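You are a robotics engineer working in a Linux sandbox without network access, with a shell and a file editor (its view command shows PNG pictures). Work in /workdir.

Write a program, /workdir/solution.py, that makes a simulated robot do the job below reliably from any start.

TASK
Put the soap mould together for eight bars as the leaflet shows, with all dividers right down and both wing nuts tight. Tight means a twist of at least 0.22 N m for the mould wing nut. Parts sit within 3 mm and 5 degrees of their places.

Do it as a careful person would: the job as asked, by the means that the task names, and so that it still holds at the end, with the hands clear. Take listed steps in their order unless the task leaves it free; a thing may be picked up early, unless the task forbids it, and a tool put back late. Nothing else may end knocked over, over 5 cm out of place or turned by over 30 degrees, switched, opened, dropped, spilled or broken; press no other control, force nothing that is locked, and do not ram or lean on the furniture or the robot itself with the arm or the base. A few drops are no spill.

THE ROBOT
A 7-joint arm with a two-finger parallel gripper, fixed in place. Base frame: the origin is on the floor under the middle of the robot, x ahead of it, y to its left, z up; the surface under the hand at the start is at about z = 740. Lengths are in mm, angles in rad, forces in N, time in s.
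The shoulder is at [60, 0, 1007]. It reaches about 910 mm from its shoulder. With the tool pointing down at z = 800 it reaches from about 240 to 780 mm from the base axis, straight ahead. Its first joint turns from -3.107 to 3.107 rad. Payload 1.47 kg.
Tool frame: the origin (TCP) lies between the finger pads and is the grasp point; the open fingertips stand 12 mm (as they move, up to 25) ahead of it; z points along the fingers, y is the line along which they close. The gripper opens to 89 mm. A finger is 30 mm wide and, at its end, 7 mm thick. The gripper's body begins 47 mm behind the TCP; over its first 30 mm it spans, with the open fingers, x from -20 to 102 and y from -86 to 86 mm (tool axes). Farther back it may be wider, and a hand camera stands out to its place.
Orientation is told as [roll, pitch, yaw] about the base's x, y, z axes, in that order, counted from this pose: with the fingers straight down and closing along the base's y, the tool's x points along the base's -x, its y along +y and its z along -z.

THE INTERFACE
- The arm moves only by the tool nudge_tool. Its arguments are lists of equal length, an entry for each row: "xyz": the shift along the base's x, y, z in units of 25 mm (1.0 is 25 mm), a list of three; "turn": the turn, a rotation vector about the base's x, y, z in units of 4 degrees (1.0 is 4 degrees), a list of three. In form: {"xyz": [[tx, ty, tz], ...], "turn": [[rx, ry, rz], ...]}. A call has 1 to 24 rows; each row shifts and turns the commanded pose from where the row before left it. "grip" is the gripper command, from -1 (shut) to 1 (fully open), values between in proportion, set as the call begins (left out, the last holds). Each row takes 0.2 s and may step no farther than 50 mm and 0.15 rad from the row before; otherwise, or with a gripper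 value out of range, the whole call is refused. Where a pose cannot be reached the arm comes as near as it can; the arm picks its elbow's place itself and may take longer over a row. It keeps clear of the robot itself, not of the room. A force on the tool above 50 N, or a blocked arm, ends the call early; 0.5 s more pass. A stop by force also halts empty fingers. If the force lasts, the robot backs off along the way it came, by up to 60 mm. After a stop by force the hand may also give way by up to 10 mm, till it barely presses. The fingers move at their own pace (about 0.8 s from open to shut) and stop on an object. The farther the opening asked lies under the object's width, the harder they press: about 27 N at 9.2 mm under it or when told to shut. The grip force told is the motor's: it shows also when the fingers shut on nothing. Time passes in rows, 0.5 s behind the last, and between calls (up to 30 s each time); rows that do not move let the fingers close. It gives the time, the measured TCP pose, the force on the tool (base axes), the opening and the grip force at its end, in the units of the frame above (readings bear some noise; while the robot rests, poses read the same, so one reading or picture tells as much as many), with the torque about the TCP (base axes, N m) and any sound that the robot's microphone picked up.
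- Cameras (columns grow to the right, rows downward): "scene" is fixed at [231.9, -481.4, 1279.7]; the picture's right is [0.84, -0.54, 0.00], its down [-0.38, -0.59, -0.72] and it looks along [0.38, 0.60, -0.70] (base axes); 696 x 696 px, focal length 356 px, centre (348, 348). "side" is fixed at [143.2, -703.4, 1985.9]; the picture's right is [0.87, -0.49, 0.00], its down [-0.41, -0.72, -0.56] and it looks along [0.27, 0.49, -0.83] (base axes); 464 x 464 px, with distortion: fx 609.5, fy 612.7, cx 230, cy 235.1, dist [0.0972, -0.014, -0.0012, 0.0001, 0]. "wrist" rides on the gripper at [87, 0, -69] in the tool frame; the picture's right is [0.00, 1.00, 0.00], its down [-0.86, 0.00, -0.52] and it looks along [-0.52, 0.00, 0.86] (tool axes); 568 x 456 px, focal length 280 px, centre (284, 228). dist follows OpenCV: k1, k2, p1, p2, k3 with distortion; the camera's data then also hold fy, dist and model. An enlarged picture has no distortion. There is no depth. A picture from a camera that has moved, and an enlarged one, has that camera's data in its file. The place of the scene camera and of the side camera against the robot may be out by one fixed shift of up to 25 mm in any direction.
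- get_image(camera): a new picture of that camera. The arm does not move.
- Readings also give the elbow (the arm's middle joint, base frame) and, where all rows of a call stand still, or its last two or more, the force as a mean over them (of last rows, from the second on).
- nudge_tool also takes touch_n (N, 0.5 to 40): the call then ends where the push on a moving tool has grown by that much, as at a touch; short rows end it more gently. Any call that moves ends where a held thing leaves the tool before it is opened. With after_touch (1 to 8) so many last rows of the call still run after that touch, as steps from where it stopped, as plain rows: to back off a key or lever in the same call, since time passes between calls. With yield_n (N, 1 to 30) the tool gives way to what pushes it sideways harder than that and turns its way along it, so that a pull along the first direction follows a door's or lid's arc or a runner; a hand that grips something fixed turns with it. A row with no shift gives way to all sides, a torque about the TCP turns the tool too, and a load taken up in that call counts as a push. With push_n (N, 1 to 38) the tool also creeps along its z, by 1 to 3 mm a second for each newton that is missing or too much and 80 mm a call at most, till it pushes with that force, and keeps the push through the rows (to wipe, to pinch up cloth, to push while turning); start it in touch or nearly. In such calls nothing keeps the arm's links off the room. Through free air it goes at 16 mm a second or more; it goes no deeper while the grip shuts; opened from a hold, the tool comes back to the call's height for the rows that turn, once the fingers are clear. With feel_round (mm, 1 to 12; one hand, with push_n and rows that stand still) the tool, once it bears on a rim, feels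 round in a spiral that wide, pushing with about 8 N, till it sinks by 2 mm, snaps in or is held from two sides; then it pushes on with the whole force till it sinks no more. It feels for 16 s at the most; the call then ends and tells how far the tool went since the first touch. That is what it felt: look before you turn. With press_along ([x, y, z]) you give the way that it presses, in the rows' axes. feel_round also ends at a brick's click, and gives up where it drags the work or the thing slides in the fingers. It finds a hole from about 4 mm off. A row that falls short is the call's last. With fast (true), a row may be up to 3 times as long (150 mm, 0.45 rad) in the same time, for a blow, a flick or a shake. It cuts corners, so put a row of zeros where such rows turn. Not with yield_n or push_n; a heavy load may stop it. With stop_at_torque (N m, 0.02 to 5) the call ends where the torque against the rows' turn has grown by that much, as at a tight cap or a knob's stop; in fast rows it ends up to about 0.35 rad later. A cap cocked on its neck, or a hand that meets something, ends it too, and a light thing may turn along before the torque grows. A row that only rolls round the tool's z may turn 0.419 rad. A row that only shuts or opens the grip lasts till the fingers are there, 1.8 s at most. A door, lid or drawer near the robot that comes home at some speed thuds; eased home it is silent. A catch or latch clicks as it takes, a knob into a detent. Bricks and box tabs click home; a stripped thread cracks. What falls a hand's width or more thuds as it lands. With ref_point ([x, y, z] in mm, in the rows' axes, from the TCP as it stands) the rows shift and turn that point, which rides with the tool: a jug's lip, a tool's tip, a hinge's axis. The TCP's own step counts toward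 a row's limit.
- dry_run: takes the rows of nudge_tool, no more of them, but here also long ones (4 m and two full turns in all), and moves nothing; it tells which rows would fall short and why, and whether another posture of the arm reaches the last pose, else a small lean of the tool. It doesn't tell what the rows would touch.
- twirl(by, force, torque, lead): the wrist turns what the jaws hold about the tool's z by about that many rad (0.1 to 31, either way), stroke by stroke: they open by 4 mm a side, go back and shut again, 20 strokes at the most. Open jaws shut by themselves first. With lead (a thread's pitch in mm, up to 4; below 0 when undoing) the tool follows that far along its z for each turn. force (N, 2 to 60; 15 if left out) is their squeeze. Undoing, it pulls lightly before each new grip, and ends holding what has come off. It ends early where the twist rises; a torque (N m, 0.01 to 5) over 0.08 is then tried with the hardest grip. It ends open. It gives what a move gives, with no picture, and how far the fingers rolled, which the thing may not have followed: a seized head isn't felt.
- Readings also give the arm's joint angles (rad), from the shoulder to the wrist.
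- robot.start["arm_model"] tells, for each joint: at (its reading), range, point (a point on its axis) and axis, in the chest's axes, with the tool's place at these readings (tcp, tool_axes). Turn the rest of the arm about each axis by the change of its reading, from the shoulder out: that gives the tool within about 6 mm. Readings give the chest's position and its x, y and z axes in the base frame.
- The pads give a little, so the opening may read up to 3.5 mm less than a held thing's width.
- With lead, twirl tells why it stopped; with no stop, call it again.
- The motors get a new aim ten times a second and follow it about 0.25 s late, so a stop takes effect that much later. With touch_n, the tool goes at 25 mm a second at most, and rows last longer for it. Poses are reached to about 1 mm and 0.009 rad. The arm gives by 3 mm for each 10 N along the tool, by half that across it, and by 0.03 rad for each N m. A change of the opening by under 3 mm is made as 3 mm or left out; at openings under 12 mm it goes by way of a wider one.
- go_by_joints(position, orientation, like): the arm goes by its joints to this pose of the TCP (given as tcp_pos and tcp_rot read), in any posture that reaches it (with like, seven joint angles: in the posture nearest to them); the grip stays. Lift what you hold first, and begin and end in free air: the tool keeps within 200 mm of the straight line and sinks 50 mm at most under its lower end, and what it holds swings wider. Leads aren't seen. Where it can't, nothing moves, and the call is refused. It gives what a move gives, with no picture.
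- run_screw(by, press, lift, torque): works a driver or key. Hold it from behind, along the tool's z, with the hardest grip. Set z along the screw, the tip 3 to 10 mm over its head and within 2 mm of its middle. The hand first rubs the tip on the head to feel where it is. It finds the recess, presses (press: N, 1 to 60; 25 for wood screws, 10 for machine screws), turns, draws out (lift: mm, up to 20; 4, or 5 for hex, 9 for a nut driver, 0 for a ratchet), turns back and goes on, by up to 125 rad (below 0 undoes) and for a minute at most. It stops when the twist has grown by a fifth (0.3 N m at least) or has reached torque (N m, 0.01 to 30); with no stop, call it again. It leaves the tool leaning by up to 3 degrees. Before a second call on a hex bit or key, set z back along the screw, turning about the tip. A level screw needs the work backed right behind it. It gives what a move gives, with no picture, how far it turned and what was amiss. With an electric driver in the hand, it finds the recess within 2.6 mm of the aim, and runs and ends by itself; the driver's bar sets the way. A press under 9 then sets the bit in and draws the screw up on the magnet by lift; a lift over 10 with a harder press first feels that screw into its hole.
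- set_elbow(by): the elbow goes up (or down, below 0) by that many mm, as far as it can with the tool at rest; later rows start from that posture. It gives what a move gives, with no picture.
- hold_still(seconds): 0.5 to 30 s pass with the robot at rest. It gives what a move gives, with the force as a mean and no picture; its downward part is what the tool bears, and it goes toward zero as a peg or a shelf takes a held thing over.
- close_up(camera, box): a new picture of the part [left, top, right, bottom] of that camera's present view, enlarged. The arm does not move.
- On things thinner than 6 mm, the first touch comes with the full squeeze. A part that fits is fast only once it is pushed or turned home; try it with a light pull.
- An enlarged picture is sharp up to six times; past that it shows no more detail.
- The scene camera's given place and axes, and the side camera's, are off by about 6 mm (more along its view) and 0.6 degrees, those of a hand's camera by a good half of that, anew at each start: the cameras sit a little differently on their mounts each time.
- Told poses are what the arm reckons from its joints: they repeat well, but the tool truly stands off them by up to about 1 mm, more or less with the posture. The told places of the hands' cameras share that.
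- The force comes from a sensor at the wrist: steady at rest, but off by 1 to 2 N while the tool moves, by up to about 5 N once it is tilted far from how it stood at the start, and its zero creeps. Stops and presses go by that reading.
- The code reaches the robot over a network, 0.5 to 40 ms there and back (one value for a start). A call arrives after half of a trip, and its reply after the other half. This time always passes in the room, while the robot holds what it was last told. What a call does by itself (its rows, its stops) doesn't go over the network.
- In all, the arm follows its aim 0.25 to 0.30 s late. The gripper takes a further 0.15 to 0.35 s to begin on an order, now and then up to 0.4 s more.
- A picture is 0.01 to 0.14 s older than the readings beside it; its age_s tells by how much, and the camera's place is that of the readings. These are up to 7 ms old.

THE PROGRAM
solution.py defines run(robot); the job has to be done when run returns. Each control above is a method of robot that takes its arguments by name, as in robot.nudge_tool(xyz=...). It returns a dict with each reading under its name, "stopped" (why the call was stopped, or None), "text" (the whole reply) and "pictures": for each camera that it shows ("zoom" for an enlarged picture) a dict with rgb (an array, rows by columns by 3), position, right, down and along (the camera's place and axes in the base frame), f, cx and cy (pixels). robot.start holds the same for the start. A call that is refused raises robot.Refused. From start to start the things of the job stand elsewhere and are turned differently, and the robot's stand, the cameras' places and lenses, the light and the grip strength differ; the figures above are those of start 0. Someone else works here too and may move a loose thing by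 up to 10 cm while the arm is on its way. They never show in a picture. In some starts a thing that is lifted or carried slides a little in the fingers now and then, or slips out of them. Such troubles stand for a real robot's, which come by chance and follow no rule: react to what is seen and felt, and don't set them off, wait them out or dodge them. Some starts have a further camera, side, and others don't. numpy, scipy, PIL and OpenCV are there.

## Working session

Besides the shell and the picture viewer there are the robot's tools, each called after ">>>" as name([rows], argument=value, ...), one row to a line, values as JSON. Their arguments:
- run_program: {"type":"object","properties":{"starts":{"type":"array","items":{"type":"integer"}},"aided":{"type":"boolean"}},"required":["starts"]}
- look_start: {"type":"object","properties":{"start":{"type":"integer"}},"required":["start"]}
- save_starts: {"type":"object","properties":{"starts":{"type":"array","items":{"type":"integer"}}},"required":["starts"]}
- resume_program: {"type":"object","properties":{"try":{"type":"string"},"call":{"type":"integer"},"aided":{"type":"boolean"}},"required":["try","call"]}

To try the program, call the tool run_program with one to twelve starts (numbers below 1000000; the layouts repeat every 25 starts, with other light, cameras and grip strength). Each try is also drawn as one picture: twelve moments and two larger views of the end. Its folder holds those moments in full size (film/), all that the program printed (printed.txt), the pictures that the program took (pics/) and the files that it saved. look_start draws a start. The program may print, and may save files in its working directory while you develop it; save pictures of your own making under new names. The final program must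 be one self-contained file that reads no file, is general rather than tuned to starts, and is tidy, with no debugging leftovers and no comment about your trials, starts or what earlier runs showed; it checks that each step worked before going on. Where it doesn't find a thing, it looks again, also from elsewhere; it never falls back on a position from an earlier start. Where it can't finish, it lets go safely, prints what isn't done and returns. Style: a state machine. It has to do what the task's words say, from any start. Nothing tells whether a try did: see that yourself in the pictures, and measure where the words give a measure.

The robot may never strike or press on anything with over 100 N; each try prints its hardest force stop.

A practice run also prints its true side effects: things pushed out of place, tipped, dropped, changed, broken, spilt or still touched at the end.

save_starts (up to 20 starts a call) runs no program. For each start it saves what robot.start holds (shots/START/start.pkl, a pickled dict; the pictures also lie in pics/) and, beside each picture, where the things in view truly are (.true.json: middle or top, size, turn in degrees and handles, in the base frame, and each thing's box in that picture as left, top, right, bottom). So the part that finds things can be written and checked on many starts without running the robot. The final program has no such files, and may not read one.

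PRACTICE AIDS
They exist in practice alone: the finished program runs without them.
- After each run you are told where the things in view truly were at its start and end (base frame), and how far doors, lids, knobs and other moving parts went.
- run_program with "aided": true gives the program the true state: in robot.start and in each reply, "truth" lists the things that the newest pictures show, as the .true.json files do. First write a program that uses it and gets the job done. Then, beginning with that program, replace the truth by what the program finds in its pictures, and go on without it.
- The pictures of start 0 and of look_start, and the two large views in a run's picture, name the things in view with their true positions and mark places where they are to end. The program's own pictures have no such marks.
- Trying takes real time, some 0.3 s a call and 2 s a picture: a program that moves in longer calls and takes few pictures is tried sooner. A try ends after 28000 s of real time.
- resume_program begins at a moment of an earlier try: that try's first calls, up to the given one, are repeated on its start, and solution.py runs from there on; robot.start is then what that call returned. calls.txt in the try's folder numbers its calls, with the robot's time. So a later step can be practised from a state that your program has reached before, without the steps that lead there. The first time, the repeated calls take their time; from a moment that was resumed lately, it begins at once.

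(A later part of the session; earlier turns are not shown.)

```bash
cd /workdir && cat src/c_fit.py dev/hooks.py dev/x0.py dev/x10.py; cat mk lg sv
```

```text
# ---------------------------------------------------------------- pictures and edge fitting

KEY_CHANNEL = {"wood": (1.0, 0.2, -0.35), "dull wood": (1.3, 0.0, -0.8), "white": (0.2, 0.3, 0.5),
               "teal": (-1.7, 1.1, 0.6)}
EDGE_GLOW = 0.8


def ramp(values, zero, one):
    return np.clip((values - zero) / (one - zero), 0, 1)


class View:
    """One picture of the wrist camera, with the pose of the tool."""

    def __init__(self, picture, tool, opening):
        self.f, self.cx, self.cy = picture["f"], picture["cx"], picture["cy"]
        rgb = np.asarray(picture["rgb"], np.float32)
        if picture.get("dist") is not None:
            given = np.array([[self.f, 0, self.cx - 0.5], [0, picture.get("fy", self.f), self.cy - 0.5], [0, 0, 1]])
            ideal = given.copy()
            ideal[1, 1] = self.f
            rgb = cv2.undistort(rgb, given, np.array(picture["dist"], float), None, ideal)
        self.rgb = rgb
        self.height, self.width = rgb.shape[:2]
        self.tool, self.opening = tool, opening
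        self._keys = {}

    def key(self, colour):
        """The picture in the one channel that shows a part's lit face best."""
        if colour not in self._keys:
            self._keys[colour] = cv2.GaussianBlur(self.rgb @ np.float32(KEY_CHANNEL[colour]), (0, 0), 0.7)
        return self._keys[colour]

    def grey(self):
        """The commonest dull colour, which from above is that of the table."""
        colours = self.rgb[::3, ::3].reshape(-1, 3)
        total = colours.sum(axis=1)
        dull = colours[(np.ptp(colours, axis=1) < 0.12 * total) & (total > 150) & (total < 570)]
        return np.median(dull, axis=0) if len(dull) else np.float32((110, 110, 110))

    def likeness(self, colour):
        """From 0 to 1, how well each pixel fits a part's colour."""
        if colour == "printed white":
            paper = cv2.morphologyEx(self.likeness("white"), cv2.MORPH_CLOSE, np.ones((9, 9), np.uint8))
            framed = np.pad(paper > 0.5, ((1, 0), (0, 0)), constant_values=True)
            return np.maximum(paper, ndimage.binary_fill_holes(framed)[1:])
        red, green, blue = np.moveaxis(cv2.GaussianBlur(self.rgb, (0, 0), 0.6) / self.grey(), -1, 0)
        total = red + green + blue + 0.1
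        warm, yellow = (red - green) / total, (green - blue) / total
        if colour == "white":
            return ramp(total, 3.8, 4.7) * ramp(np.abs(warm + yellow), 0.1, 0.06)
        if colour == "teal":
            return ramp(warm, -0.03, -0.06) * ramp(yellow, 0.02, 0)
        if colour == "brass":
            return ramp(yellow - 0.5 * np.abs(warm), 0.1, 0.14) * ramp(total, 0.8, 1.4)
        return ramp(yellow, 0.02, 0.045) * ramp(warm, 0, 0.02) * ramp(yellow - 0.55 * warm, 0, 0.015)

    def pixels(self, in_camera):
        depth = np.maximum(in_camera[..., 2:], 1e-3)
        return self.f * in_camera[..., :2] / depth + (self.cx - 0.5, self.cy - 0.5)

    def inside(self, pixels, margin=0):
        return np.all((pixels > margin) & (pixels < (self.width - 1 - margin, self.height - 1 - margin)), axis=-1)

    def frame_of(self, body):
        return self.tool @ body.pose if body.held else body.frame


def first_hit(starts, rays, frame, solids):
    """After how many of its own lengths each ray meets one of the boxes, which are given in `frame`."""
    starts, rays = apply(inv(frame), starts)[..., None, None, :], (rays @ frame[:3, :3])[..., None, None, :]
    cuts = (solids - starts) / np.where(np.abs(rays) < 1e-9, 1e-9, rays)
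    enter, leave = cuts.min(axis=-2).max(axis=-1), cuts.max(axis=-2).min(axis=-1)
    return np.where((enter < leave) & (leave > 0), enter, np.inf).min(axis=-1)


def hidden(points, eye, frame, solids):
    return first_hit(eye, points - eye, frame, solids) < 1


def sample(image, pixels):
    pixels = np.float32(pixels)
    return cv2.remap(image, pixels[..., 0], pixels[..., 1], cv2.INTER_LINEAR, borderMode=cv2.BORDER_REPLICATE)


def nudged(frame, change):
    return frame @ pose(change[:3], rot(change[3:]))


def change_between(frame, other):
    step = inv(frame) @ other
    return np.r_[step[:3, 3], rot_vector(step[:3, :3])]


def leverage(frame, points, slopes):
    """How readings with these slopes at these points change as the frame shifts and turns along its own axes."""
    slopes = slopes @ frame[:3, :3]
    return np.c_[slopes, np.cross(apply(inv(frame), points), slopes)]


def slack(x, y, z, roll, pitch, yaw):
    """How far a pose may be off along and round its own axes (mm and degrees)."""
    return np.array([x, y, z, roll * DEG, pitch * DEG, yaw * DEG])


@dataclass
class Match:
    """How many of a body's edge points were in sight and how many were found; `ends` counts the crosswise ones."""
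    seen: int = 0
    found: float = 0.0
    ends: float = 0.0

    @property
    def share(self):
        return self.found / max(self.seen, 1)

    @property
    def merit(self):
        return 2 * self.found - self.seen + 2 * self.ends

    @property
    def convincing(self):
        return self.seen > 15 and self.share > 0.7

    @property
    def belied(self):
        return self.seen > 40 and self.share < 0.35


class Eye:
    """The wrist camera: fits the edges of known shapes to its pictures."""

    def __init__(self, picture, tool):
        axes = np.array([picture["right"], picture["down"], picture["along"]], float).T
        self.mount = inv(tool) @ pose(picture["position"], Rotation.from_matrix(axes).as_matrix())

    def camera(self, view):
        return view.tool @ self.mount

    def project(self, view, points):
        return view.pixels(apply(inv(self.camera(view)), points))

    def rays(self, view, pixels):
        """The rays through the pixels, each reaching 1 mm along the camera's view."""
        plane = (np.asarray(pixels, float) - (view.cx - 0.5, view.cy - 0.5)) / view.f
        return np.concatenate([plane, np.ones(plane.shape[:-1] + (1,))], axis=-1) @ self.camera(view)[:3, :3].T

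    def on_level(self, view, pixels, z):
        """Where the rays through the pixels meet the height z."""
        eye, rays = self.camera(view)[:3, 3], self.rays(view, pixels)
        return eye + rays * (z - eye[2]) / rays[..., 2:]

    def centre_on_fingers(self, view):
        """Shifts the camera's seat sideways until the shut fingers stand where the view shows them."""
        tip = apply(inv(self.mount), (15.5, 0, fingertip_reach(0) - 6))
        column, row = view.pixels(tip)
        columns = np.arange(int(column) - 36, int(column) + 38)
        patch = view.rgb[int(row) - 6:int(row) + 7, columns].sum(axis=2)
        low, high = np.percentile(patch, (15, 85))
        dark = ramp(patch, low + 0.6 * (high - low), low + 0.3 * (high - low)).sum(axis=0)
        self.mount = shift(y=(column - dark @ columns / dark.sum()) * tip[2] / view.f) @ self.mount

    def edges_in_sight(self, view, camera, body, others):
        """Edge points of the body's upward faces that the camera sees, and the way out of the face there."""
        frame, shape = view.frame_of(body), body.shape
        axes, eye = frame[:3, :3], camera[:3, 3]
        a_is_up = shape.face_a @ axes[2] > shape.face_b @ axes[2]
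        lit = np.where(a_is_up[:, None], shape.face_a, shape.face_b) @ axes.T
        out = np.where(a_is_up[:, None], shape.face_b, shape.face_a) @ axes.T
        points = apply(frame, shape.points)
        level = np.abs(np.sum(lit * (points - apply(frame, shape.middle)), axis=1))
        outermost = level > np.abs(lit @ axes) @ shape.size / 2 - 0.1
        keep = (lit[:, 2] > 0.42) & outermost & (np.sum(lit * unit(eye - points), axis=1) > 0.15)
        in_camera = apply(inv(camera), points)
        keep &= (in_camera[:, 2] > 20) & view.inside(view.pixels(in_camera), 4)
        index = np.flatnonzero(keep)
        blockers = [(view.frame_of(other), other.shape.solids) for other in others if other is not body]
        blockers.append((view.tool, finger_boxes(view.opening) + box(-1, 1, -0.3, 0.3, -1, 1)))
        for step in (-1.0, 1.2):
            for blocker in blockers + [(frame, shape.solids)]:
                if len(index):
                    index = index[~hidden(points[index] + 0.3 * lit[index] + step * out[index], eye, *blocker)]
        return points[index], shape.ways[index] @ axes.T, out[index]

    def measure(self, view, camera, body, others, reach):
        """Looks across each edge, `reach` mm to either side, for the step from the lit face to its surroundings."""
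        points, ways, out = self.edges_in_sight(view, camera, body, others)
        if not len(points):
            return None
        to_camera = inv(camera)
        in_camera = apply(to_camera, points)
        pixels = view.pixels(in_camera)
        along = unit(view.pixels(apply(to_camera, points + 0.5 * ways)) - pixels)
        across = along[:, ::-1] * (1, -1)
        outward = np.sum(across * (view.pixels(apply(to_camera, points + 0.5 * out)) - pixels), axis=1)
        across *= np.sign(outward)[:, None]
        scale = view.f / in_camera[:, 2]
        span = np.maximum(reach * scale, 2.0)
        steps = np.arange(-math.ceil(span.max()) - 2, math.ceil(span.max()) + 2.1, 0.5)
        line = pixels[:, None] + across[:, None] * steps[None, :, None]
        image = view.key(body.shape.colour)
        profile = sum(sample(image, line + along[:, None] * side) for side in (-0.8, 0, 0.8)) / 3
        fall = np.zeros_like(profile)
        fall[:, 2:-2] = (profile[:, :-4] - profile[:, 4:]) / 2
        peak = (fall >= np.roll(fall, 1, 1)) & (fall > np.roll(fall, -1, 1)) & (np.abs(steps) <= span[:, None])
        merit = np.where(peak, np.sqrt(np.maximum(fall, 0)) * np.exp(-0.5 * (steps / span[:, None]) ** 2), 0)
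        best = np.clip(merit.argmax(axis=1), 1, len(steps) - 2)
        before, at, after = (fall[np.arange(len(best)), best + k] for k in (-1, 0, 1))
        offset = steps[best] + 0.25 * (before - after) / np.minimum(before - 2 * at + after, -1e-6)
        strength = np.where(merit.max(axis=1) > 0, np.clip((at - 1.5) / 5, 0, 1), 0)
        slope = np.c_[across, -np.sum(across * in_camera[:, :2], axis=1) / in_camera[:, 2]] * scale[:, None]
        crosswise = np.abs(ways @ view.frame_of(body)[:3, 0]) < 0.5
        return (points, slope @ camera[:3, :3].T, 2 * np.abs(outward),
                (np.where(strength > 0, offset, 0), strength, scale, crosswise))

    def fit(self, views, free, others=(), reaches=(3, 1.5, 0.8, 0.6), mount_slack=None):
        """Moves the bodies in `free` (each with its slack) onto their edges in the views.

        With `mount_slack` (round the TCP) the camera's seat on the hand is fitted too. Gives a Match for each body.
        """
        bodies = list(free)
        everything = bodies + [body for body in others if body not in free]
        first_view = len(bodies) + 1
        drift = slack(0.25, 0.25, 0.25, 0.03, 0.03, 0.03) if len(views) > 1 else np.full(6, 1e-6)
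        slacks = np.concatenate([free[body] for body in bodies]
                                + [np.full(6, 1e-6) if mount_slack is None else mount_slack] + [drift] * len(views))
        priors = [body.pose.copy() for body in bodies] + [np.eye(4)] * (1 + len(views))
        state = [frame.copy() for frame in priors]
        matches = {}
        for reach in reaches:
            samples = []
            for v, view in enumerate(views):
                camera = view.tool @ state[len(bodies)] @ self.mount @ state[first_view + v]
                for b, body in enumerate(bodies):
                    measured = self.measure(view, camera, body, everything, reach)
                    if measured is None:
                        continue
                    points, slope, widening, readings = measured
                    row = np.zeros((len(points), len(state), 6))
                    for mover in {body, body.carrier} & set(bodies):
                        row[:, bodies.index(mover)] = leverage(view.frame_of(mover), points, slope)
                    row[:, len(bodies)] = -leverage(view.tool, points, slope)
                    row[:, first_view + v] = 0 if body.held else -leverage(camera, points, slope)
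                    glow = np.outer(EDGE_GLOW * np.hypot(1, 0.4 * widening), np.eye(len(bodies))[b])
                    samples.append((np.c_[row.reshape(len(points), -1) * slacks, glow],
                                    np.full(len(points), b), *readings))
            if not samples:
                return {body: Match() for body in bodies}
            rows, owners, offsets, weights, scales, crosswise = map(np.concatenate, zip(*samples))
            so_far = np.concatenate([change_between(*pair) for pair in zip(priors, state)]) / slacks
            so_far, noise, rest = np.r_[so_far, np.zeros(len(bodies))], np.hypot(0.35, 0.15 * scales), offsets
            for tolerance in (1.0, 0.7, 0.5, 0.35, 0.25, 0.25):
                limit = np.maximum(tolerance * reach * scales, 1.2 * noise)
                weight = weights / (1 + (rest / limit) ** 2) ** 2 / (2 * noise) ** 2
                step = np.linalg.solve(rows.T @ (rows * weight[:, None]) + np.eye(len(so_far)),
                                       rows.T @ (weight * offsets) - so_far)
                rest = offsets - rows @ step
            changes = (step[:len(slacks)] * slacks).reshape(-1, 6)
            state = [nudged(frame, change) for frame, change in zip(state, changes)]
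            found = ramp(weights, 0, 0.4) * (np.abs(rest) < 2.5 * noise)
            for b, body in enumerate(bodies):
                body.pose, own = state[b], owners == b
                matches[body] = Match(int(own.sum()), found[own].sum(), found[own & crosswise].sum())
        if mount_slack is not None:
            self.mount = state[len(bodies)] @ self.mount
        return matches

    def best_fit(self, views, body, starts, freedom, others, reaches):
        """Fits the body from each of several poses and leaves it at the one that matches best."""
        trials = []
        for start in starts:
            body.pose = start
            trials.append((self.fit(views, {body: freedom}, others, reaches)[body], body.pose))
        match, body.pose = max(trials, key=lambda trial: trial[0].merit)
        return match



# ======== dev hooks
import pickle, traceback, time
np.set_printoptions(precision=2, suppress=True, linewidth=200)
LOG=open('log.txt','w'); VIEWS=[]; CALLS=[0]
def log(*a): LOG.write("\n"+" ".join(map(str,a))); LOG.flush()
G0=0
def desc(T):
    r=Rotation.from_matrix(T[:3,:3]).as_euler('xyz')/DEG
    return '[%.2f %.2f %.2f | %.2f %.2f %.2f]'%(*T[:3,3],*r)
class Spy:
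    def __init__(s,robot): s.r=robot; s.start=robot.start; s.Refused=robot.Refused; s.truth=robot.start.get('truth'); s.all={}; s.note(robot.start)
    def note(s,r):
        if r.get('truth'):
            s.truth=r['truth']
            for t in r['truth']: s.all[(t['name'],tuple(t['centre']))]=t
    def __getattr__(s,n):
        if n.startswith('__'): raise AttributeError(n)
        f=getattr(s.r,n)
        def g(**k):
            CALLS[0]+=1; r=f(**k); s.note(r)
            if 'tcp_pos' in r:
                o=' '.join('%s=%s'%(a[:5],round(b,2) if isinstance(b,float) else b) for a,b in k.items() if a not in('xyz','turn','like','position','orientation'))
                st=r['stopped'] or ''; st='TOUCH'+st.split()[3] if 'force on the tool changed' in st else 'TORQ'+st.split()[3] if 'torque grew' in st else st
                LOG.write('\n #%d %s%s %s p %.1f %.1f %.1f F %.1f %.1f %.1f M %.2f %.2f %.2f o%.1f %s'%(CALLS[0],n[0],len(k.get('xyz',[])) or '',o,*r['tcp_pos'],*r['force'],*r['wrist_torque'],r['opening'],st)+' '.join(l for l in r['text'].split('\n') if 'ound' in l or 'short' in l))
            return r
        return g
_follow=Arm.follow
def follow(self,*a,**k):
    r=_follow(self,*a,**k); LOG.write(' e %.1f %.1f %.1f'%tuple((self.tool-self.aim)[:3,3])); return r
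Arm.follow=follow
_look=Arm.look
def look(self,window=None):
    v=_look(self,window); v.n=len(VIEWS); VIEWS.append(v); v.call=CALLS[0]; return v
Arm.look=look
_fit=Eye.fit
def fit(self,views,free,others=(),*a,**k):
    before={b:b.pose.copy() for b in free}
    m=_fit(self,views,free,others,*a,**k)
    if not getattr(self,'quiet',0):
        log('  fit v%s'%[v.n for v in views],'; '.join('%s%s %d/%d e%d d%s'%(ab(b.shape),'*' if b.held else '',m[b].found,m[b].seen,m[b].ends,change_between(before[b],b.pose)*[1,1,1,57.3,57.3,57.3]) for b in free if free[b].max()>1e-5))
        for v in views: v.bodies=[(b.shape.name,v.frame_of(b).copy()) for b in list(free)]; v.mount=self.mount.copy()
    return m
Eye.fit=fit
def ab(sh): return ''.join(w[0] for w in sh.name.split()).upper()
_best=Eye.best_fit
def best_fit(self,views,body,*a):
    self.quiet=1; b=body.pose.copy(); m=_best(self,views,body,*a); self.quiet=0
    log('  best v%s'%[v.n for v in views],ab(body.shape),'%d/%d e%d'%(m.found,m.seen,m.ends),desc(body.pose),'d%s'%(change_between(b,body.pose)*[1,1,1,57.3,57.3,57.3]))
    for v in views: v.bodies=[(body.shape.name,v.frame_of(body).copy())]; v.mount=self.mount.copy()
    return m
Eye.best_fit=best_fit
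_rect=Search.rectangles
def rect(self,shape,att,area):
    r=_rect(self,shape,att,area); log('  rect',ab(shape),'%.2f'%r[0][0],desc(r[0][1])); return r
Search.rectangles=rect
import builtins,warnings; warnings.simplefilter('ignore')
def print(*a): builtins.print(*a); log('!!',*a)
SH={'long mould side':SIDE,'short mould end':END,'long divider':LONG_DIVIDER,'cross divider':CROSS_DIVIDER,'teal clamp bar':BAR}
for _n in ('fit','search'):
    def _mk(f,n):
        def g(self,nut,*a):
            self.depth=getattr(self,'depth',0)+1; r=f(self,nut,*a); self.depth-=1
            if not self.depth:
                log('  nut',n,[v.n for v in self.views],'%.2f'%r,desc(nut.pose),'held' if nut.held else '')
                for v in self.views: v.bodies=[('wing nut',v.frame_of(nut).copy())]; v.mount=self.eye.mount.copy()
            return r
        return g
    setattr(NutOutline,_n,_mk(getattr(NutOutline,_n),_n))
G=globals()
class Pk(pickle.Pickler):
    def persistent_id(s,o):
        if isinstance(o,Spy): return 'ROBOT'
        if isinstance(o,(Shape,Body,type)):
            for k,v in G.items():
                if v is o and (not isinstance(o,type) or o.__module__==Spy.__module__): return k
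class Un(pickle.Unpickler):
    def persistent_load(s,k): return s.robot if k=='ROBOT' else G[k]
STATES=[]
def wrap_states():
    import inspect,re
    src=open(__file__).read() if '__file__' in G else open('solution.py').read()
    names=set(re.findall(r'(?:return|else|state =|state,) self\.(\w+)(?![\w(.\[])',src))
    for name,f in list(vars(Job).items()):
        if callable(f) and name in names:
            def mk(f,name):
                def g(self):
                    log('==',name,'#%d'%CALLS[0],*([ab(self.plan.part.shape),'c%.1f'%self.plan.grasp.cost,'seat' if self.plan.seat else desc(self.plan.rest[-1])] if name=='approach' else []))
                    if name in CK: Pk(open('ck_%d_%s.pkl'%(CALLS[0],name),'wb')).dump(self)
                    return f(self)
                g.__name__=name
                return g
            setattr(Job,name,mk(f,name))
CK=('choose','study_nut','screw','carry_nut','search','recover','carry'); RESUME=None
def dump():
    def small(v):
        d={k:x for k,x in vars(v).items() if k not in('_keys','rgb')}; d['png']=cv2.imencode('.png',np.clip(v.rgb,0,255).astype(np.uint8))[1]; return d
    pickle.dump([small(v) for v in VIEWS],open('views.pkl','wb'))
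def run(robot):
    wrap_states(); t0=time.process_time()
    if RESUME:
        u=Un(open(RESUME,'rb')); u.robot=Spy(robot); job=u.load(); n,st=RESUME.split('ck_')[-1][:-4].split('_',1); CALLS[0]=int(n); job.survey=getattr(job,st)
    else: job=Job(Spy(robot))
    try: job.run()
    except Exception: log(traceback.format_exc()); print(traceback.format_exc()[-400:])
    for s in job.seats:
        if s.part: log(s.name,desc(inv(s.pose)@s.part.pose))
    log('cpu',time.process_time()-t0); dump()

RESUME='/workdir/runs/018_start4/ck_527_choose.pkl'
def choose(self):
    arm=self.arm; rack=[r for r in self.fixtures if r.shape is LONG_RACK][0]; log(desc(rack.pose))
    arm.grip(88)
    p=apply(rack.pose,(-79,0,0))
    for q,h in ((p,880),(apply(rack.pose,(79,0,0)),880),(rack.pose[:3,3],950)):
        T=self.overhead(q,h,math.pi/2-arm.bearing(q)+ (math.pi if 0 else 0)); self.view_from(T)
    self.view_from(pose(p+(0,-40,75),tool_axes(math.pi/2,50*DEG)))
    for v in VIEWS: v.mount=self.eye.mount; v.rack=rack.pose
Job.choose=choose
#!/bin/sh
cd /workdir; cat src/[a-y]_*.py dev/hooks.py "$@" > solution.py; python3 -m py_compile solution.py
#!/bin/sh
# lg RUN [from-pattern] : compact log
sed -e 's/stopped in row \([0-9]*\): the force on the tool changed.*/TOUCH\1/' -e "s/{'touch_n': /{t/" -e 's/  */ /g' -e 's/\[ /[/g' -e 's/ \]/]/g' -e 's/-0\. /0 /g' -e 's/ 0\. / 0 /g' $1/log.txt | cut -c1-${W:-260}
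#!/usr/bin/env python3
# sv cols scale run:view ...
exec(open('/workdir/dev/util.py').read())
ims=[];C={}
for a in sys.argv[3:]:
    r,i=a.split(':'); r=glob.glob('/workdir/runs/'+r)[0]
    if i=='end':
        im=cv2.imread(r+'/film.png')[600:,640:,::-1]; ims.append(im); continue
    if r not in C: C[r]=load_views(r)
    ims.append(show(C[r][int(i.rstrip('n'))],float(sys.argv[2]),not i.endswith('n')))
mont(ims,'/workdir/tmp/a.png',int(sys.argv[1]),sys.argv[3:])
```

```bash
cd /workdir && ls runs | tail -30 | tr '\n' ' '; for d in runs/021_*; do echo "== $d"; grep -h '^!!' $d/log.txt | uniq -c | head -14 | cut -c1-130; done
```

```text
013_start28 013_start29 013_start30 013_start31 013_start32 013_start33 013_start34 013_start35 013_start36 014_start0 014_start4 015_start0 015_start4 016_start0 017_start0 018_start0 018_start4 019_start0 020_start4 021_start0 021_start1 021_start10 021_start11 021_start2 021_start3 021_start5 021_start6 021_start7 021_start8 021_start9 == runs/021_start0
      1 !! Setback: the long side has shifted in the fingers
      1 !! Setback: the short end has shifted in the fingers
      1 !! Setback: the mould is not as it was
      1 !! Setback: the long divider has shifted in the fingers
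      1 !! Setback: the long side has shifted in the fingers
      1 !! Setback: the part has left the fingers
      1 !! Not to be found: short end
      1 !! Not done: a long side, a short end, a cross divider, a cross divider, a cross divider, a clamp bar, a clamp bar, a wing
== runs/021_start1
      2 !! Setback: the long side has shifted in the fingers
      1 !! Setback: the way down was blocked: stopped in row 12: the force on the tool passed its limit at 68 N (the readings are 
      2 !! Setback: the long side has shifted in the fingers
      1 !! Setback: the mould is not as it was
      6 !! Setback: the long side has shifted in the fingers
      1 !! Setback: the part has left the fingers
      1 !! Not done: a long side, a long side, a short end, a short end, the long divider, a cross divider, a cross divider, a cro
== runs/021_start10
      1 !! Setback: a wing nut is not where it was
     12 !! Setback: the fingers have not closed on the wing nut
      1 !! Not done: a wing nut
== runs/021_start11
      1 !! Setback: the part has left the fingers
      1 !! Setback: the long side has shifted in the fingers
      7 !! Setback: the short end has shifted in the fingers
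      2 !! Setback: the part has left the fingers
      1 !! Setback: the fingers have not closed on the wing nut
      1 !! Setback: the part has left the fingers
      1 !! Not done: a wing nut, a wing nut
== runs/021_start2
      2 !! Setback: the long side has shifted in the fingers
      1 !! Setback: the mould is not as it was
      2 !! Setback: the long side has shifted in the fingers
      1 !! Not to be found: clamp bar
      1 !! Not done: a clamp bar, a wing nut, a wing nut
== runs/021_start3
     13 !! Setback: the long side has shifted in the fingers
      1 !! Not done: a long side, a short end, a short end, the long divider, a cross divider, a cross divider, a cross divider, a
== runs/021_start5
      1 !! Setback: the clamp bar has shifted in the fingers
      1 !! Setback: the part has left the fingers
      1 !! Setback: the base of the mould is not to be seen
      1 !! There is no way to take hold of a clamp bar
      1 !! Not done: a clamp bar, a wing nut, a wing nut
== runs/021_start6
      1 !! Setback: the long side has shifted in the fingers
      7 !! Setback: the fingers have not closed on the wing nut
      5 !! Setback: the wing nut does not find its stud
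      1 !! Not done: a wing nut, a wing nut
== runs/021_start7
      1 !! Setback: a clamp bar is not where it was
      1 !! Setback: the wing nut does not find its stud
      1 !! Setback: the wing nut has tipped in the fingers
      2 !! Setback: the wing nut does not find its stud
      1 !! Setback: the wing nut has tipped in the fingers
      1 !! Setback: the wing nut does not find its stud
      2 !! Setback: the wing nut has tipped in the fingers
      2 !! Setback: the wing nut does not find its stud
      1 !! Setback: the wing nut has tipped in the fingers
      1 !! Setback: the wing nut does not find its stud
      1 !! Not done: a wing nut, a wing nut
== runs/021_start8
     13 !! Setback: the long side has shifted in the fingers
      1 !! Not done: a long side, a short end, a short end, the long divider, a cross divider, a cross divider, a cross divider, a
== runs/021_start9
      1 !! Setback: the cross divider has shifted in the fingers
      1 !! Setback: the clamp bar has shifted in the fingers
```

```bash
cd /workdir && for d in runs/021_*; do echo "== $d"; grep -A12 '^== carry #' $d/log.txt | grep -E '^  fit v\[[0-9]+\] [A-Z]+\* ' | head -16 | sed -e 's/  */ /g' -e 's/\[ /[/g' -e 's/ \]/]/g' -e 's/ fit v//' | awk '{printf "%s | ", $0} NR%2==0{print ""}' | cut -c1-170; echo; done 2>/dev/null | head -90
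```

```text
== runs/021_start0
[10] LS* 95/106 e15 d[0.64 -0.08 -0.53 -0. -0.57 0.02] | [15] LS* 54/120 e6 d[-0.95 0.01 -0.88 -0. -3.34 -0.01] | 
[17] LS* 74/104 e18 d[0.55 0.04 0.35 0. -0.22 -0.07] | [22] SE* 64/64 e18 d[0.18 0.11 -0.1 0. -0.58 -0.07] | 
[27] SE* 42/65 e6 d[2.32 -0.13 0.17 -0. 2.28 -0.06] | [29] SE* 57/66 e12 d[-2.94 -0.03 -2.63 -0. 0.44 -0.02] | 
[34] LD* 63/65 e19 d[2.33 -0.05 1.52 -0. -0.2 -0.11] | [40] LD* 64/64 e21 d[0.61 0.01 0.27 -0. -0.19 0.] | 
[43] LD* 64/64 e21 d[2.29 0.02 1.29 -0. 0.08 0.01] | [59] LS* 93/101 e15 d[-1.22 -0.06 -0.55 -0. 0.1 -0.07] | 

== runs/021_start1
[10] LS* 105/105 e18 d[0.8 -0.07 -1.13 -0. -0.24 0.07] | [15] LS* 138/159 e36 d[0.42 -0.01 -0.01 0. 0.01 -0.03] | 
[18] LS* 18/149 e3 d[-0.65 -0.01 0.89 0. 1.65 -0.03] | [19] LS* 5/145 e1 d[-0.4 -0.01 -0.04 0. -0.16 -0.01] | 
[21] LS* 14/148 e10 d[0.51 -0.01 0.71 -0. 0.7 -0.01] | [23] LS* 150/156 e29 d[0.38 0. 0.41 0. 0.15 0.03] | 
[29] LS* 141/157 e26 d[-0.04 0.01 -0.1 0. -0.05 -0.02] | [32] LS* 22/152 e10 d[2.02 0.03 0.95 0. -0.06 0.05] | 
[34] LS* 4/115 e4 d[-0.01 0. 0.66 0. 0.13 0.] | [36] LS* 11/136 e4 d[-0.01 0. -0.08 -0. -0.29 0.01] | 
[38] LS* 2/116 e2 d[-0.2 0. 0.47 0. -0.54 0.] | [40] LS* 5/121 e3 d[0.01 -0. -0.08 -0. 0.04 -0.] | 

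== runs/021_start10
[10] LS* 83/96 e14 d[-0.36 0.02 -0.15 0. 0.53 0.02] | [15] LS* 98/98 e18 d[0.86 0.01 -0.88 0. -0.72 -0.] | 
[20] SE* 65/66 e17 d[0.29 0.07 -0.38 0. -0.44 -0.04] | [25] SE* 61/64 e17 d[-0.76 -0.05 -0.5 0. 0.52 -0.01] | 
[30] LD* 63/65 e21 d[0.25 -0.01 0.25 -0. -0.22 -0.03] | [35] CD* 51/52 e5 d[0.41 -0.06 -0.27 -0. 0.54 -0.01] | 
[40] CD* 49/50 e6 d[-0.26 -0.05 -0.42 -0. 0.35 -0.02] | [45] CD* 49/50 e6 d[-0.27 -0.05 -0.36 -0. 0.37 -0.02] | 
[50] CB* 107/113 e20 d[0.13 -0.11 0.37 -0. 0.05 -0.15] | [55] CB* 85/97 e13 d[-0.06 -0.08 -0.39 -0. -0.22 -0.08] | 

== runs/021_start11
[15] LS* 79/115 e15 d[0.22 0.07 -0.55 0. -0.66 -0.03] | [17] LS* 84/114 e18 d[0.41 -0.07 -0.13 -0. -0.75 -0.02] | 
[22] LS* 88/115 e18 d[0.5 -0.05 0.55 -0. -0.44 -0.1] | [27] SE* 40/64 e18 d[-0.2 -0.06 -0.65 -0. 0.48 0.] | 
[29] SE* 40/64 e18 d[-0.47 -0.05 -0.39 -0. 0.58 -0.01] | [31] SE* 44/64 e18 d[-0.68 -0.04 -0.64 -0. 0.17 0.] | 
[33] SE* 41/64 e18 d[-0.42 -0.03 -0.14 -0. 0.6 -0.] | [35] SE* 43/66 e18 d[0.47 -0.04 -1.46 -0. 2.17 -0.01] | 
[37] SE* 30/66 e11 d[0.72 0. -0.18 0. 0.56 0.] | [39] SE* 41/64 e17 d[-0.62 -0.05 -0.87 -0. 0.33 -0.] | 
[50] SE* 53/66 e6 d[-0.52 0.1 0.31 0. -0.39 -0.04] | [55] SE* 54/64 e18 d[0.58 0.06 -0.88 -0. -0.34 -0.01] | 
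[60] LD* 64/74 e21 d[-0.12 0.02 0.23 0. -0.24 -0.] | [65] CD* 50/50 e6 d[-0.42 -0.05 0.39 -0. -0.34 -0.01] | 
[70] CD* 50/50 e6 d[-0.1 -0.06 0.23 -0. -0.53 -0.02] | [75] CD* 50/50 e6 d[-0.49 -0.04 0.13 -0. -0.49 -0.02] | 

== runs/021_start2
[10] LS* 56/118 e12 d[0.72 0.04 -3.56 -0. 0.51 0.04] | [12] LS* 82/108 e18 d[0.68 0.07 -0.76 0. -0.52 0.] | 
[17] LS* 16/142 e7 d[-0.58 -0.02 -0.56 -0. 0.5 0.02] | [19] LS* 98/107 e18 d[0.65 0.01 -0.48 -0. 0.16 -0.14] | 
[25] LS* 53/107 e3 d[-1.34 0.02 -1.34 0. -0.37 0.09] | [27] LS* 47/101 e3 d[-1.08 -0.03 -1.49 -0. -0.25 0.03] | 
[29] LS* 84/107 e18 d[0.25 0.01 -0.29 -0. -0.12 0.] | [34] SE* 62/63 e17 d[0.74 0.03 -0.15 -0. -0.54 -0.02] | 
[39] SE* 61/64 e17 d[-0.54 0.04 -0.18 0. 1.06 0.03] | [44] LD* 63/66 e18 d[-0.1 0.05 -0.77 0. -0.23 -0.07] | 
[49] CD* 52/52 e6 d[-0.11 -0.09 0.57 -0. -0.15 -0.04] | [54] CD* 48/50 e6 d[-0.44 -0.06 0.33 -0. -0.11 -0.02] | 
[59] CD* 50/52 e6 d[0.98 -0.04 1.1 -0. 0.83 -0.] | [64] CB* 99/113 e20 d[-0.03 -0.16 -0.65 -0. 0.15 -0.04] | 

== runs/021_start3
[10] LS* 77/113 e18 d[0.79 -0.15 -0.4 -0. -0.27 0.05] | [12] LS* 90/113 e18 d[0.61 -0.07 -0.58 0. -0.6 0.04] | 
[17] LS* 56/99 e12 d[0.65 -0.07 1.06 -0. -0.74 0.06] | [19] LS* 62/101 e15 d[0.91 -0.16 1.92 -0. -1.54 -0.11] | 
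[21] LS* 62/102 e15 d[0.69 -0.12 1.45 -0. -1.25 -0.09] | [23] LS* 57/101 e12 d[0.1 -0.04 0.17 -0. -0.23 -0.] | 
[25] LS* 59/99 e13 d[0.59 -0. 1.08 -0. -0.12 -0.02] | [27] LS* 59/99 e14 d[0.77 -0.05 1.76 -0. -0.97 -0.09] | 
[29] LS* 61/101 e14 d[0.44 -0.03 0.88 -0. -0.62 -0.05] | [31] LS* 65/98 e14 d[3.02 -0.11 3.32 -0. -1.46 -0.15] | 
[33] LS* 58/99 e12 d[0.16 -0.02 0.47 -0. 0.02 -0.02] | [35] LS* 60/101 e14 d[0.73 -0.1 1.53 -0. -1.18 -0.07] | 
[37] LS* 57/100 e12 d[0.39 -0.09 0.94 -0. -0.85 -0.06] | [39] LS* 61/101 e13 d[0.54 -0.1 1.24 -0. -1.03 -0.09] | 

== runs/021_start5
[10] LS* 87/105 e15 d[0.06 0.12 -0.29 0. -0.45 -0.04] | [15] LS* 88/103 e18 d[0.87 -0.17 0.46 -0. -0.55 -0.05] | 
[20] SE* 55/64 e11 d[-1.08 0.19 1.22 0. -0.61 -0.1] | [25] SE* 61/64 e17 d[-0.11 -0.17 -0.29 -0. 0.32 -0.11] | 
[30] LD* 69/70 e21 d[-0.77 0.05 0.2 0. 0.15 -0.01] | [35] CD* 52/52 e6 d[-0.18 -0.08 0.41 0. -1.04 -0.02] | 
[40] CD* 49/50 e6 d[-0.8 -0.08 0.3 -0. -1.2 -0.01] | [45] CD* 49/50 e6 d[-0.74 -0.08 0.18 0. -1.23 -0.01] | 
[50] CB* 54/115 e13 d[-0.35 -0.01 -0.2 -0. -0.26 0.05] | [60] CB* 80/96 e13 d[0.2 0.11 0.19 0. -0.43 -0.07] | 

== runs/021_start6
[10] LS* 71/119 e18 d[0.65 -0.22 0.26 -0. -0.03 -0.11] | [12] LS* 88/119 e18 d[-0.32 -0.12 -0.52 -0. 0.39 -0.02] | 
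[17] LS* 87/120 e17 d[-0.06 0.21 0.01 0. 0.12 -0.16] | [22] SE* 57/64 e17 d[0.9 0.02 -0.44 -0. -0.91 -0.04] | 
[27] SE* 58/63 e18 d[-0.19 -0.01 -0.15 0. 1.3 -0.01] | [32] LD* 56/73 e15 d[0.84 -0.1 0.16 -0. -0.21 -0.12] | 
[37] CD* 52/52 e6 d[0.06 0.13 1.2 0. 0.41 -0.06] | [42] CD* 52/52 e6 d[0.23 0.14 1.49 0. 0.28 -0.07] | 
[47] CD* 50/50 e6 d[0.01 0.14 1.64 0. 0.13 -0.06] | [52] CB* 106/113 e20 d[0.11 0.12 0.7 0. -0.23 -0.15] | 
[57] CB* 110/113 e20 d[-0.23 0.05 0.6 -0. -0.21 -0.04] | 

== runs/021_start7
[10] LS* 88/107 e18 d[0.48 -0.15 -0.34 -0. -0.26 0.08] | [15] LS* 99/110 e18 d[0.21 0.06 0.34 0. -0.21 0.01] | 
[20] SE* 57/65 e12 d[1.55 0.07 1.26 0. 0.23 0.04] | [25] SE* 62/64 e18 d[-0.2 -0.03 -0.09 0. -0.56 0.02] | 
[30] LD* 69/71 e19 d[-1.79 -0.07 1.23 -0. 0.52 0.08] | [35] CD* 49/50 e6 d[-1.08 0. -0.2 0. -0.07 0.03] | 
[40] CD* 50/52 e5 d[-0.95 -0.02 0.11 -0. -0.44 0.04] | [45] CD* 50/52 e5 d[-0.97 -0.04 -0.18 -0. -0.51 0.03] | 
[50] CB* 101/115 e14 d[-0.15 0.15 -0.38 0. -0.53 -0.12] | [60] CB* 94/112 e20 d[0.09 0. 0.43 0. 0.01 0.] | 

== runs/021_start8
[10] LS* 52/114 e12 d[-1.25 0.07 2.09 0. 1.04 -0.] | [12] LS* 59/114 e18 d[-1.12 0.08 1.34 0. 0.6 0.01] | 
[14] LS* 57/114 e15 d[-1.3 0.08 1.39 0. 0.51 0.02] | [16] LS* 31/108 e0 d[-0.03 0.02 2.21 0. 0.05 -0.] | 
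[18] LS* 38/115 e6 d[-0.93 0.06 1.66 0. 0.35 0.02] | [20] LS* 43/106 e6 d[0.9 0.03 3.41 0. -0.29 -0.02] | 
[22] LS* 57/114 e15 d[-1.27 0.08 1.4 0. 0.52 0.01] | [24] LS* 57/117 e18 d[0.02 0.14 0.2 0. 0.06 -0.04] | 
[26] LS* 61/114 e18 d[-0.3 0.12 0.47 0. 0.3 0.01] | [28] LS* 39/106 e4 d[0.68 0.03 3.41 0. -0.47 -0.01] | 
[30] LS* 37/102 e4 d[0.73 0.02 3.4 0. -0.46 -0.01] | [32] LS* 93/117 e15 d[0.65 0.12 -0.87 0. -0.26 0.02] | 
[37] LS* 26/95 e12 d[0.43 -0.11 1.76 -0. -1.43 -0.08] | [39] LS* 31/96 e12 d[0.57 -0.18 1.7 -0. -1.16 -0.05] | 

== runs/021_start9
[10] LS* 84/103 e15 d[-0.79 -0.14 -0.67 -0. 0.65 -0.04] | [15] LS* 102/106 e15 d[0.49 0.18 -0.75 0. -0.66 -0.03] | 
[20] SE* 65/65 e18 d[0.44 0.17 -0.68 0. -0.65 -0.08] | [25] SE* 62/67 e16 d[-0.32 -0.16 -0.66 -0. -0.34 -0.07] | 
[30] LD* 67/69 e18 d[0.08 -0.08 0.27 -0. 0.15 -0.07] | [35] CD* 49/49 e5 d[-0.18 -0.19 -1.93 -0. 1.42 -0.08] | 
[40] CD* 51/51 e5 d[-0.01 -0.19 -1.82 -0. 1.46 -0.08] | [45] CD* 50/51 e5 d[0.39 0.2 -1.96 0. -1.62 -0.09] | 
[48] CD* 50/51 e5 d[0.03 0.07 0.05 0. -0.59 -0.02] | [53] CB* 105/113 e20 d[0.25 -0.18 -0.11 -0. 0.12 -0.05] | 
[58] CB* 35/103 e13 d[-0.05 -0.01 -0.51 -0. -0.44 0.02] | [60] CB* 83/102 e13 d[-0.24 -0.04 -0.08 0. -0.89 0.02] | 
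```

```bash
cd /workdir && W=150 ./lg runs/021_start1 | grep -n '^==\|^!!' | head -30 | tr '\n' ';'; ./sv 3 0.9 021_start1:15 021_start1:17 021_start1:18 021_start1:19 021_start1:20 021_start1:21
```

```text
2:== survey #0;62:== choose #34;63:== approach #34 LS c0.0 seat;69:== take #39;74:== carry #43;81:== touch_off #48;88:== enter #53;94:== sink #58;103:== choose #65;104:== approach #65 LS c3.4 seat;111:== take #71;116:== carry #75;123:== touch_off #80;128:== reset_grip #84;129:!! Setback: the long side has shifted in the fingers;139:== carry #93;143:== reset_grip #96;144:!! Setback: the long side has shifted in the fingers;148:!! Setback: the way down was blocked: stopped in row 12: the force on the tool passed its limit at 68 N (the readings are from after the stop); the co;149:== recover #99;152:== carry #101;157:== reset_grip #105;158:!! Setback: the long side has shifted in the fingers;169:== carry #115;173:== reset_grip #118;174:!! Setback: the long side has shifted in the fingers;187:== carry #130;194:!! Setback: the mould is not as it was;195:== find_mould #135;217:== carry #150;
```

View /workdir/tmp/a.png

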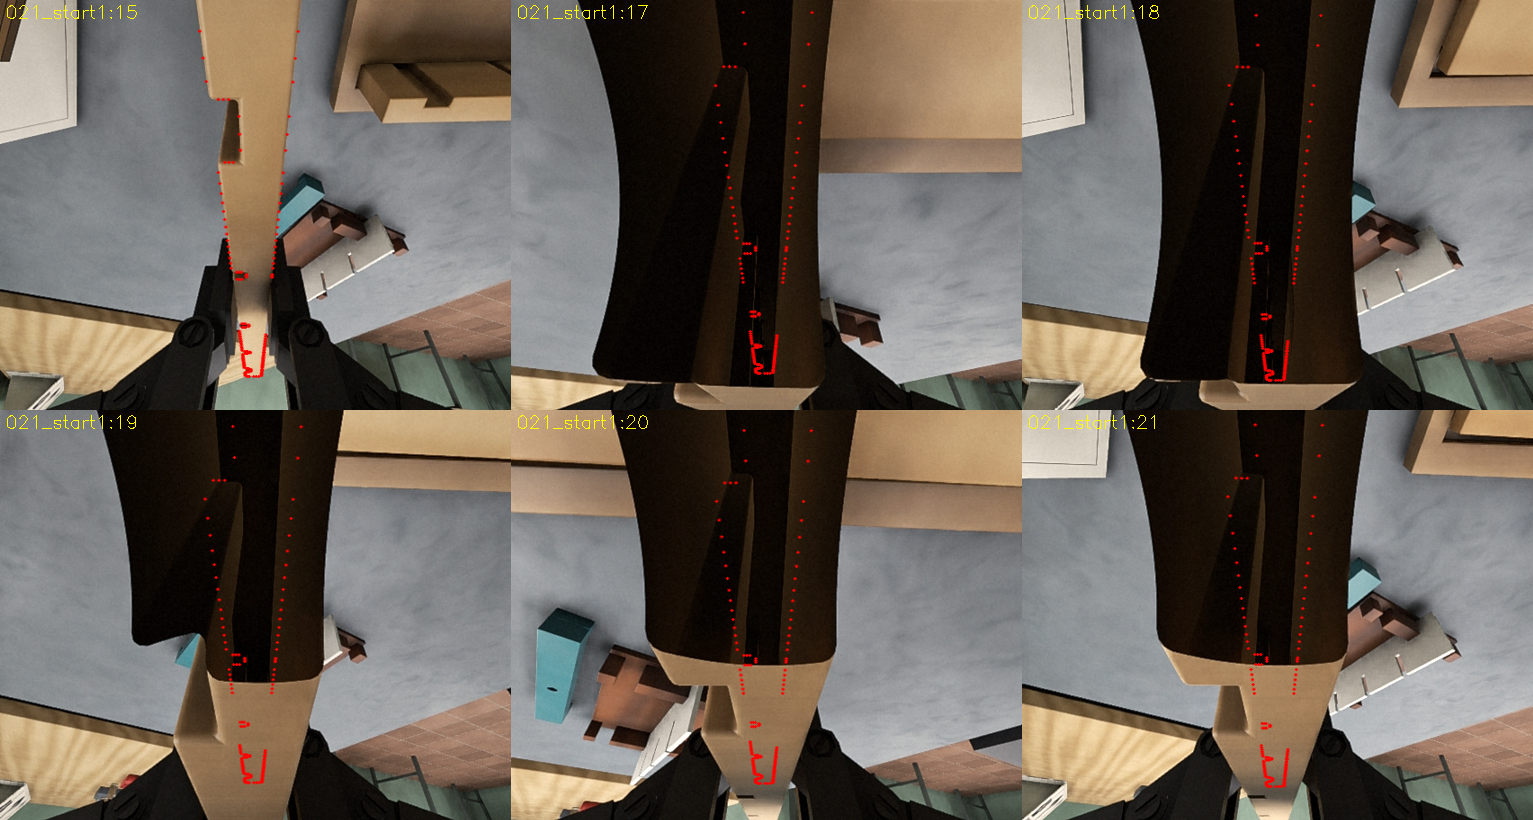

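```bash
cd /workdir && W=130 ./lg runs/021_start1 | sed -n '104,148p'
```

```text
== approach #65 LS c3.4 seat
 #66 n1 grip=-0.37 p 556.4 56.4 862.2 F 0.1 0.2 -0.2 M -0.05 0.02 0.00 o27.5 e -0.3 -1.1 -0.1
 #67 n24 p 601.3 240.5 858.5 F -0.2 -0.4 -0.1 M 0.06 -0.02 -0.02 o27.5 
 #68 n4 p 720.5 293.5 858.3 F -0.1 0.1 0.0 M 0.00 -0.02 -0.01 o27.5 e -0.0 0.3 1.3
 #69 s by=100 p 720.4 292.8 857.8 F -0.2 -0.2 -0.3 M 0.04 -0.02 -0.02 o27.5 
 #70 n1 p 720.2 292.7 850.1 F -0.1 -0.4 -0.3 M 0.07 -0.01 -0.01 o27.5 e -0.3 -0.5 0.7
 best v[14] LS 204/204 e42 [729.21 339.37 796.17 | -0.07 0.11 -100.32] d[-0.13 0.27 0.03 0 0.27 0.1]
== take #71
 #72 n2 p 721.1 298.0 831.5 F -0.4 -0.5 -0.2 M 0.05 -0.01 -0.02 o27.5 e -0.7 -0.2 0.6
 #73 n9 touch=5 p 723.3 308.3 797.5 F -0.3 -0.4 -0.2 M 0.07 -0.03 -0.02 o27.5 e -0.2 0.3 1.1
 #74 n1 grip=-1.0 p 722.9 308.1 797.5 F 0.1 0.2 0.1 M 0.05 0.01 -0.02 o14.0 e -0.6 0.1 1.1
 #75 n5 touch=15 p 723.2 307.8 822.3 F -0.1 -0.7 -1.6 M 0.06 0.01 -0.01 o14.0 e -0.3 -0.2 0.9
== carry #75
 #76 n24 p 718.7 200.7 934.8 F -0.1 -0.2 -1.5 M 0.00 -0.01 -0.01 o14.0 out of reach, approached as far as the arm can: row 12 (row
 #77 n8 p 717.3 193.2 934.2 F -0.1 -0.2 -1.8 M -0.01 -0.01 -0.01 o14.0 out of reach, approached as far as the arm can: row 1 (row 
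 #78 n2 p 717.7 192.3 899.8 F 0.0 -0.1 -1.3 M -0.03 -0.02 -0.04 o14.0 e 66.1 234.7 -0.2
 fit v[15] LS* 138/159 e36 d[0.42 -0.01 -0.01 0 0.01 -0.03]
 fit v[16] B 32/32 e19 d[-0.47 0.08 0.05 0.01 0.01 0.09]
 fit v[16] B 32/32 e19 d[-0.04 0.1 0 0 0. 0.02]; LS 47/47 e12 d[0.09 -0.11 0 0.01 0 -0.02]; LS* 128/159 e36 d[0.41 0.01 0 0 0. -0.
== touch_off #80
 #81 n20 touch=3 p 713.2 200.2 822.5 F -0.3 -0.3 -1.4 M 0.01 -0.05 -0.02 o14.0 e 66.4 234.2 -0.6
 #82 n10 touch=6 p 712.3 200.0 815.2 F 0.7 -1.2 2.2 M 0.33 0.13 -0.07 o14.0 e 65.5 234.0 1.1
 #83 n2 p 712.3 199.7 812.8 F 0.7 -1.1 2.0 M 0.35 0.11 -0.09 o14.0 e 65.5 233.7 0.7
 #84 n5 p 712.7 200.1 841.2 F -0.1 -0.5 -1.7 M 0.03 -0.02 -0.02 o14.0 e 65.9 234.1 -0.9
== reset_grip #84
!! Setback: the long side has shifted in the fingers
 #85 n24 p 686.2 201.0 1018.6 F 0.0 -0.4 -1.4 M 0.01 -0.03 -0.02 o14.0 out of reach, approached as far as the arm can: row 5 (row 
 #86 n2 p 617.9 174.1 1019.2 F -0.3 -0.1 -1.2 M -0.04 -0.05 -0.02 o14.0 e 222.2 40.0 -89.5
 #87 n11 p 618.7 171.8 814.4 F 0.3 -1.6 -0.5 M 0.07 -0.09 -0.14 o14.0 e 223.0 37.7 -89.0
 #88 n24 touch=8 p 619.2 174.4 813.1 F 0.8 0.4 0.4 M 0.02 -0.05 -0.10 o14.0 TOUCH3: e 223.5 40.3 -30.5
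 #89 n1 grip=-0.5 p 618.8 174.0 813.2 F -0.3 -0.2 0.0 M 0.03 -0.03 -0.03 o22.4 e 223.1 39.9 -30.4
 #90 n16 p 624.9 176.1 789.6 F -10.9 -0.4 36.4 M -1.34 -0.56 -0.34 o23.2 e 229.2 42.0 -6.6
 #91 n1 grip=-1.0 p 624.5 175.1 789.3 F -13.6 -2.4 36.3 M -1.34 -0.60 -0.60 o15.7 e 228.8 41.0 -6.9
 #92 n4 p 622.2 173.4 790.9 F 1.5 -0.8 7.8 M -0.61 -0.39 -0.01 o14.3 e 226.5 39.3 -25.3
 best v[17] LS 13/116 e2 [-12.13 -0.00 3.73 | 180.00 16.00 -0.02] d[19.18 0 0. 0 0 0.02]
== carry #93
 #94 n22 p 721.4 214.7 901.3 F -0.1 -0.4 -1.6 M 0.03 -0.03 -0.03 o14.0 out of reach, approached as far as the arm can: row 7 (row 
 #95 n2 p 721.0 214.7 868.1 F -0.1 -0.2 -1.3 M -0.02 -0.03 -0.02 o14.0 e 85.5 266.5 -30.9
 fit v[18] LS* 18/149 e3 d[-0.65 -0.01 0.89 0 1.65 -0.03]
== reset_grip #96
!! Setback: the long side has shifted in the fingers
 #97 n24 p 697.8 216.5 982.9 F -0.3 -0.1 -1.3 M -0.01 -0.06 -0.02 o14.0 out of reach, approached as far as the arm can: row 3 (row
 #98 n3 p 595.4 159.7 983.6 F -0.1 -0.3 -1.1 M 0.00 -0.05 -0.02 o14.0 e 237.7 -6.1 -147.9
 #99 n12 p 607.2 159.2 797.9 F -1.9 -1.3 3.5 M -0.47 -0.19 -0.23 o14.0 stopped in row 12: the force on the tool passed its limit a
!! Setback: the way down was blocked: stopped in row 12: the force on the tool passed its limit at 68 N (the readings are from aft
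```

```bash
cd /workdir && for s in 0 1 5 11; do echo "#### $s"; W=125 ./lg runs/021_start$s | grep -B4 'Setback: the part has left' | grep -v '^ fit\|^ best' ; done; grep -l "left the" runs/0[01]*/log.txt
```

```text
#### 0
 #354 n4 p 348.5 -253.3 816.9 F 0.1 0.6 -1.6 M -0.05 0.02 -0.02 o14.0 e -0.6 0.6 -0.2
== carry #355
 #356 n13 p 401.6 -203.5 911.9 F 0.4 0.5 -0.5 M -0.06 0.02 -0.04 o0.0 stopped in row 5: the held thing left the tool; the com
!! Setback: the part has left the fingers
#### 1
 #221 n1 grip=-0.5 p 671.0 165.4 818.0 F -0.6 -0.3 0.7 M 0.04 -0.04 0.00 o22.4 e 210.0 -6.4 21.8
 #222 n1 p 670.0 164.2 816.2 F -0.2 -0.2 -0.2 M 0.02 -0.02 0.00 o22.4 e 209.0 -7.6 20.0
 #223 n1 grip=-1.0 p 670.8 165.1 818.3 F -0.7 -0.2 1.5 M -0.03 -0.07 -0.06 o14.0 e 209.8 -6.7 22.1
 #224 n4 p 670.2 164.7 828.8 F -0.2 -0.4 -0.5 M 0.06 -0.01 0.00 o0.0 stopped in row 3: the held thing left the tool; the comm
!! Setback: the part has left the fingers
#### 5
 #301 n24 touch=8 p 740.0 -0.9 858.9 F -1.0 0.3 -1.2 M -0.03 -0.07 0.00 o24.4 TOUCH4: e 359.8 -77.3 14.2
 #302 n1 grip=-0.28 p 739.1 -0.5 857.9 F 0.0 0.0 0.5 M -0.01 0.06 0.02 o31.9 e 358.9 -76.9 13.2
 #303 n23 p 740.4 -1.0 857.1 F -3.2 -1.1 1.7 M 0.07 0.04 0.01 o34.7 stopped in row 15: the force on the tool passed its limit
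 #304 n1 grip=-1.0 p 743.1 -1.7 857.9 F -1.4 -0.2 3.9 M -0.01 0.05 0.00 o0.0 
!! Setback: the part has left the fingers
#### 11
 #43 n1 grip=-1.0 p 406.4 245.3 793.1 F -0.2 -0.2 0.2 M 0.00 0.00 -0.02 o14.1 e -0.3 -0.1 -0.2
 #44 n5 touch=15 p 406.9 245.5 818.6 F 0.3 -0.1 -1.4 M 0.01 0.04 0.00 o14.1 e 0.2 0.1 0.3
== carry #44
 #45 n19 p 438.6 230.1 898.3 F -0.3 0.3 -0.1 M -0.05 -0.04 0.01 o0.0 stopped in row 5: the held thing left the tool; the comm
!! Setback: the part has left the fingers
--
== reset_grip #221
!! Setback: the short end has shifted in the fingers
 #222 n6 p 387.5 -18.1 982.2 F -0.3 0.2 -0.8 M -0.02 -0.02 0.01 o12.2 e -0.0 -0.1 -0.8
 #223 n8 p 387.6 -18.1 844.7 F 0.1 0.5 -0.5 M -0.07 0.02 0.01 o0.0 stopped in row 8: the held thing left the tool; the comman
!! Setback: the part has left the fingers
--
 #248 n1 grip=-1.0 p 512.7 -187.5 792.2 F 0.0 0.2 -0.4 M -0.05 0.00 0.01 o12.2 e 0.3 -0.1 -0.0
 #249 n5 touch=15 p 512.5 -187.5 818.1 F -0.4 0.0 -0.8 M 0.00 -0.03 0.01 o12.2 e 0.1 -0.1 0.9
== carry #249
 #250 n21 p 441.6 -121.9 924.1 F -0.2 0.3 -0.2 M -0.04 -0.02 0.01 o0.0 stopped in row 10: the held thing left the tool; the c
!! Setback: the part has left the fingers
--
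 #755 n4 p 348.8 -343.2 797.0 F -0.3 0.1 0.1 M -0.01 -0.04 0.00 o18.9 e -0.0 0.7 0.2
 nut fit [125] 0.96 [-0.47 9.64 20.00 | -90.16 -21.18 178.77] held
== put_nut_down #756
 #757 n5 p 348.9 -343.4 796.9 F -0.3 0.0 0.2 M -0.01 -0.03 0.00 o0.0 stopped in row 1: the held thing left the tool; the comm
!! Setback: the part has left the fingers
runs/008_start1/log.txt
runs/009_start2/log.txt
runs/018_start4/log.txt
```

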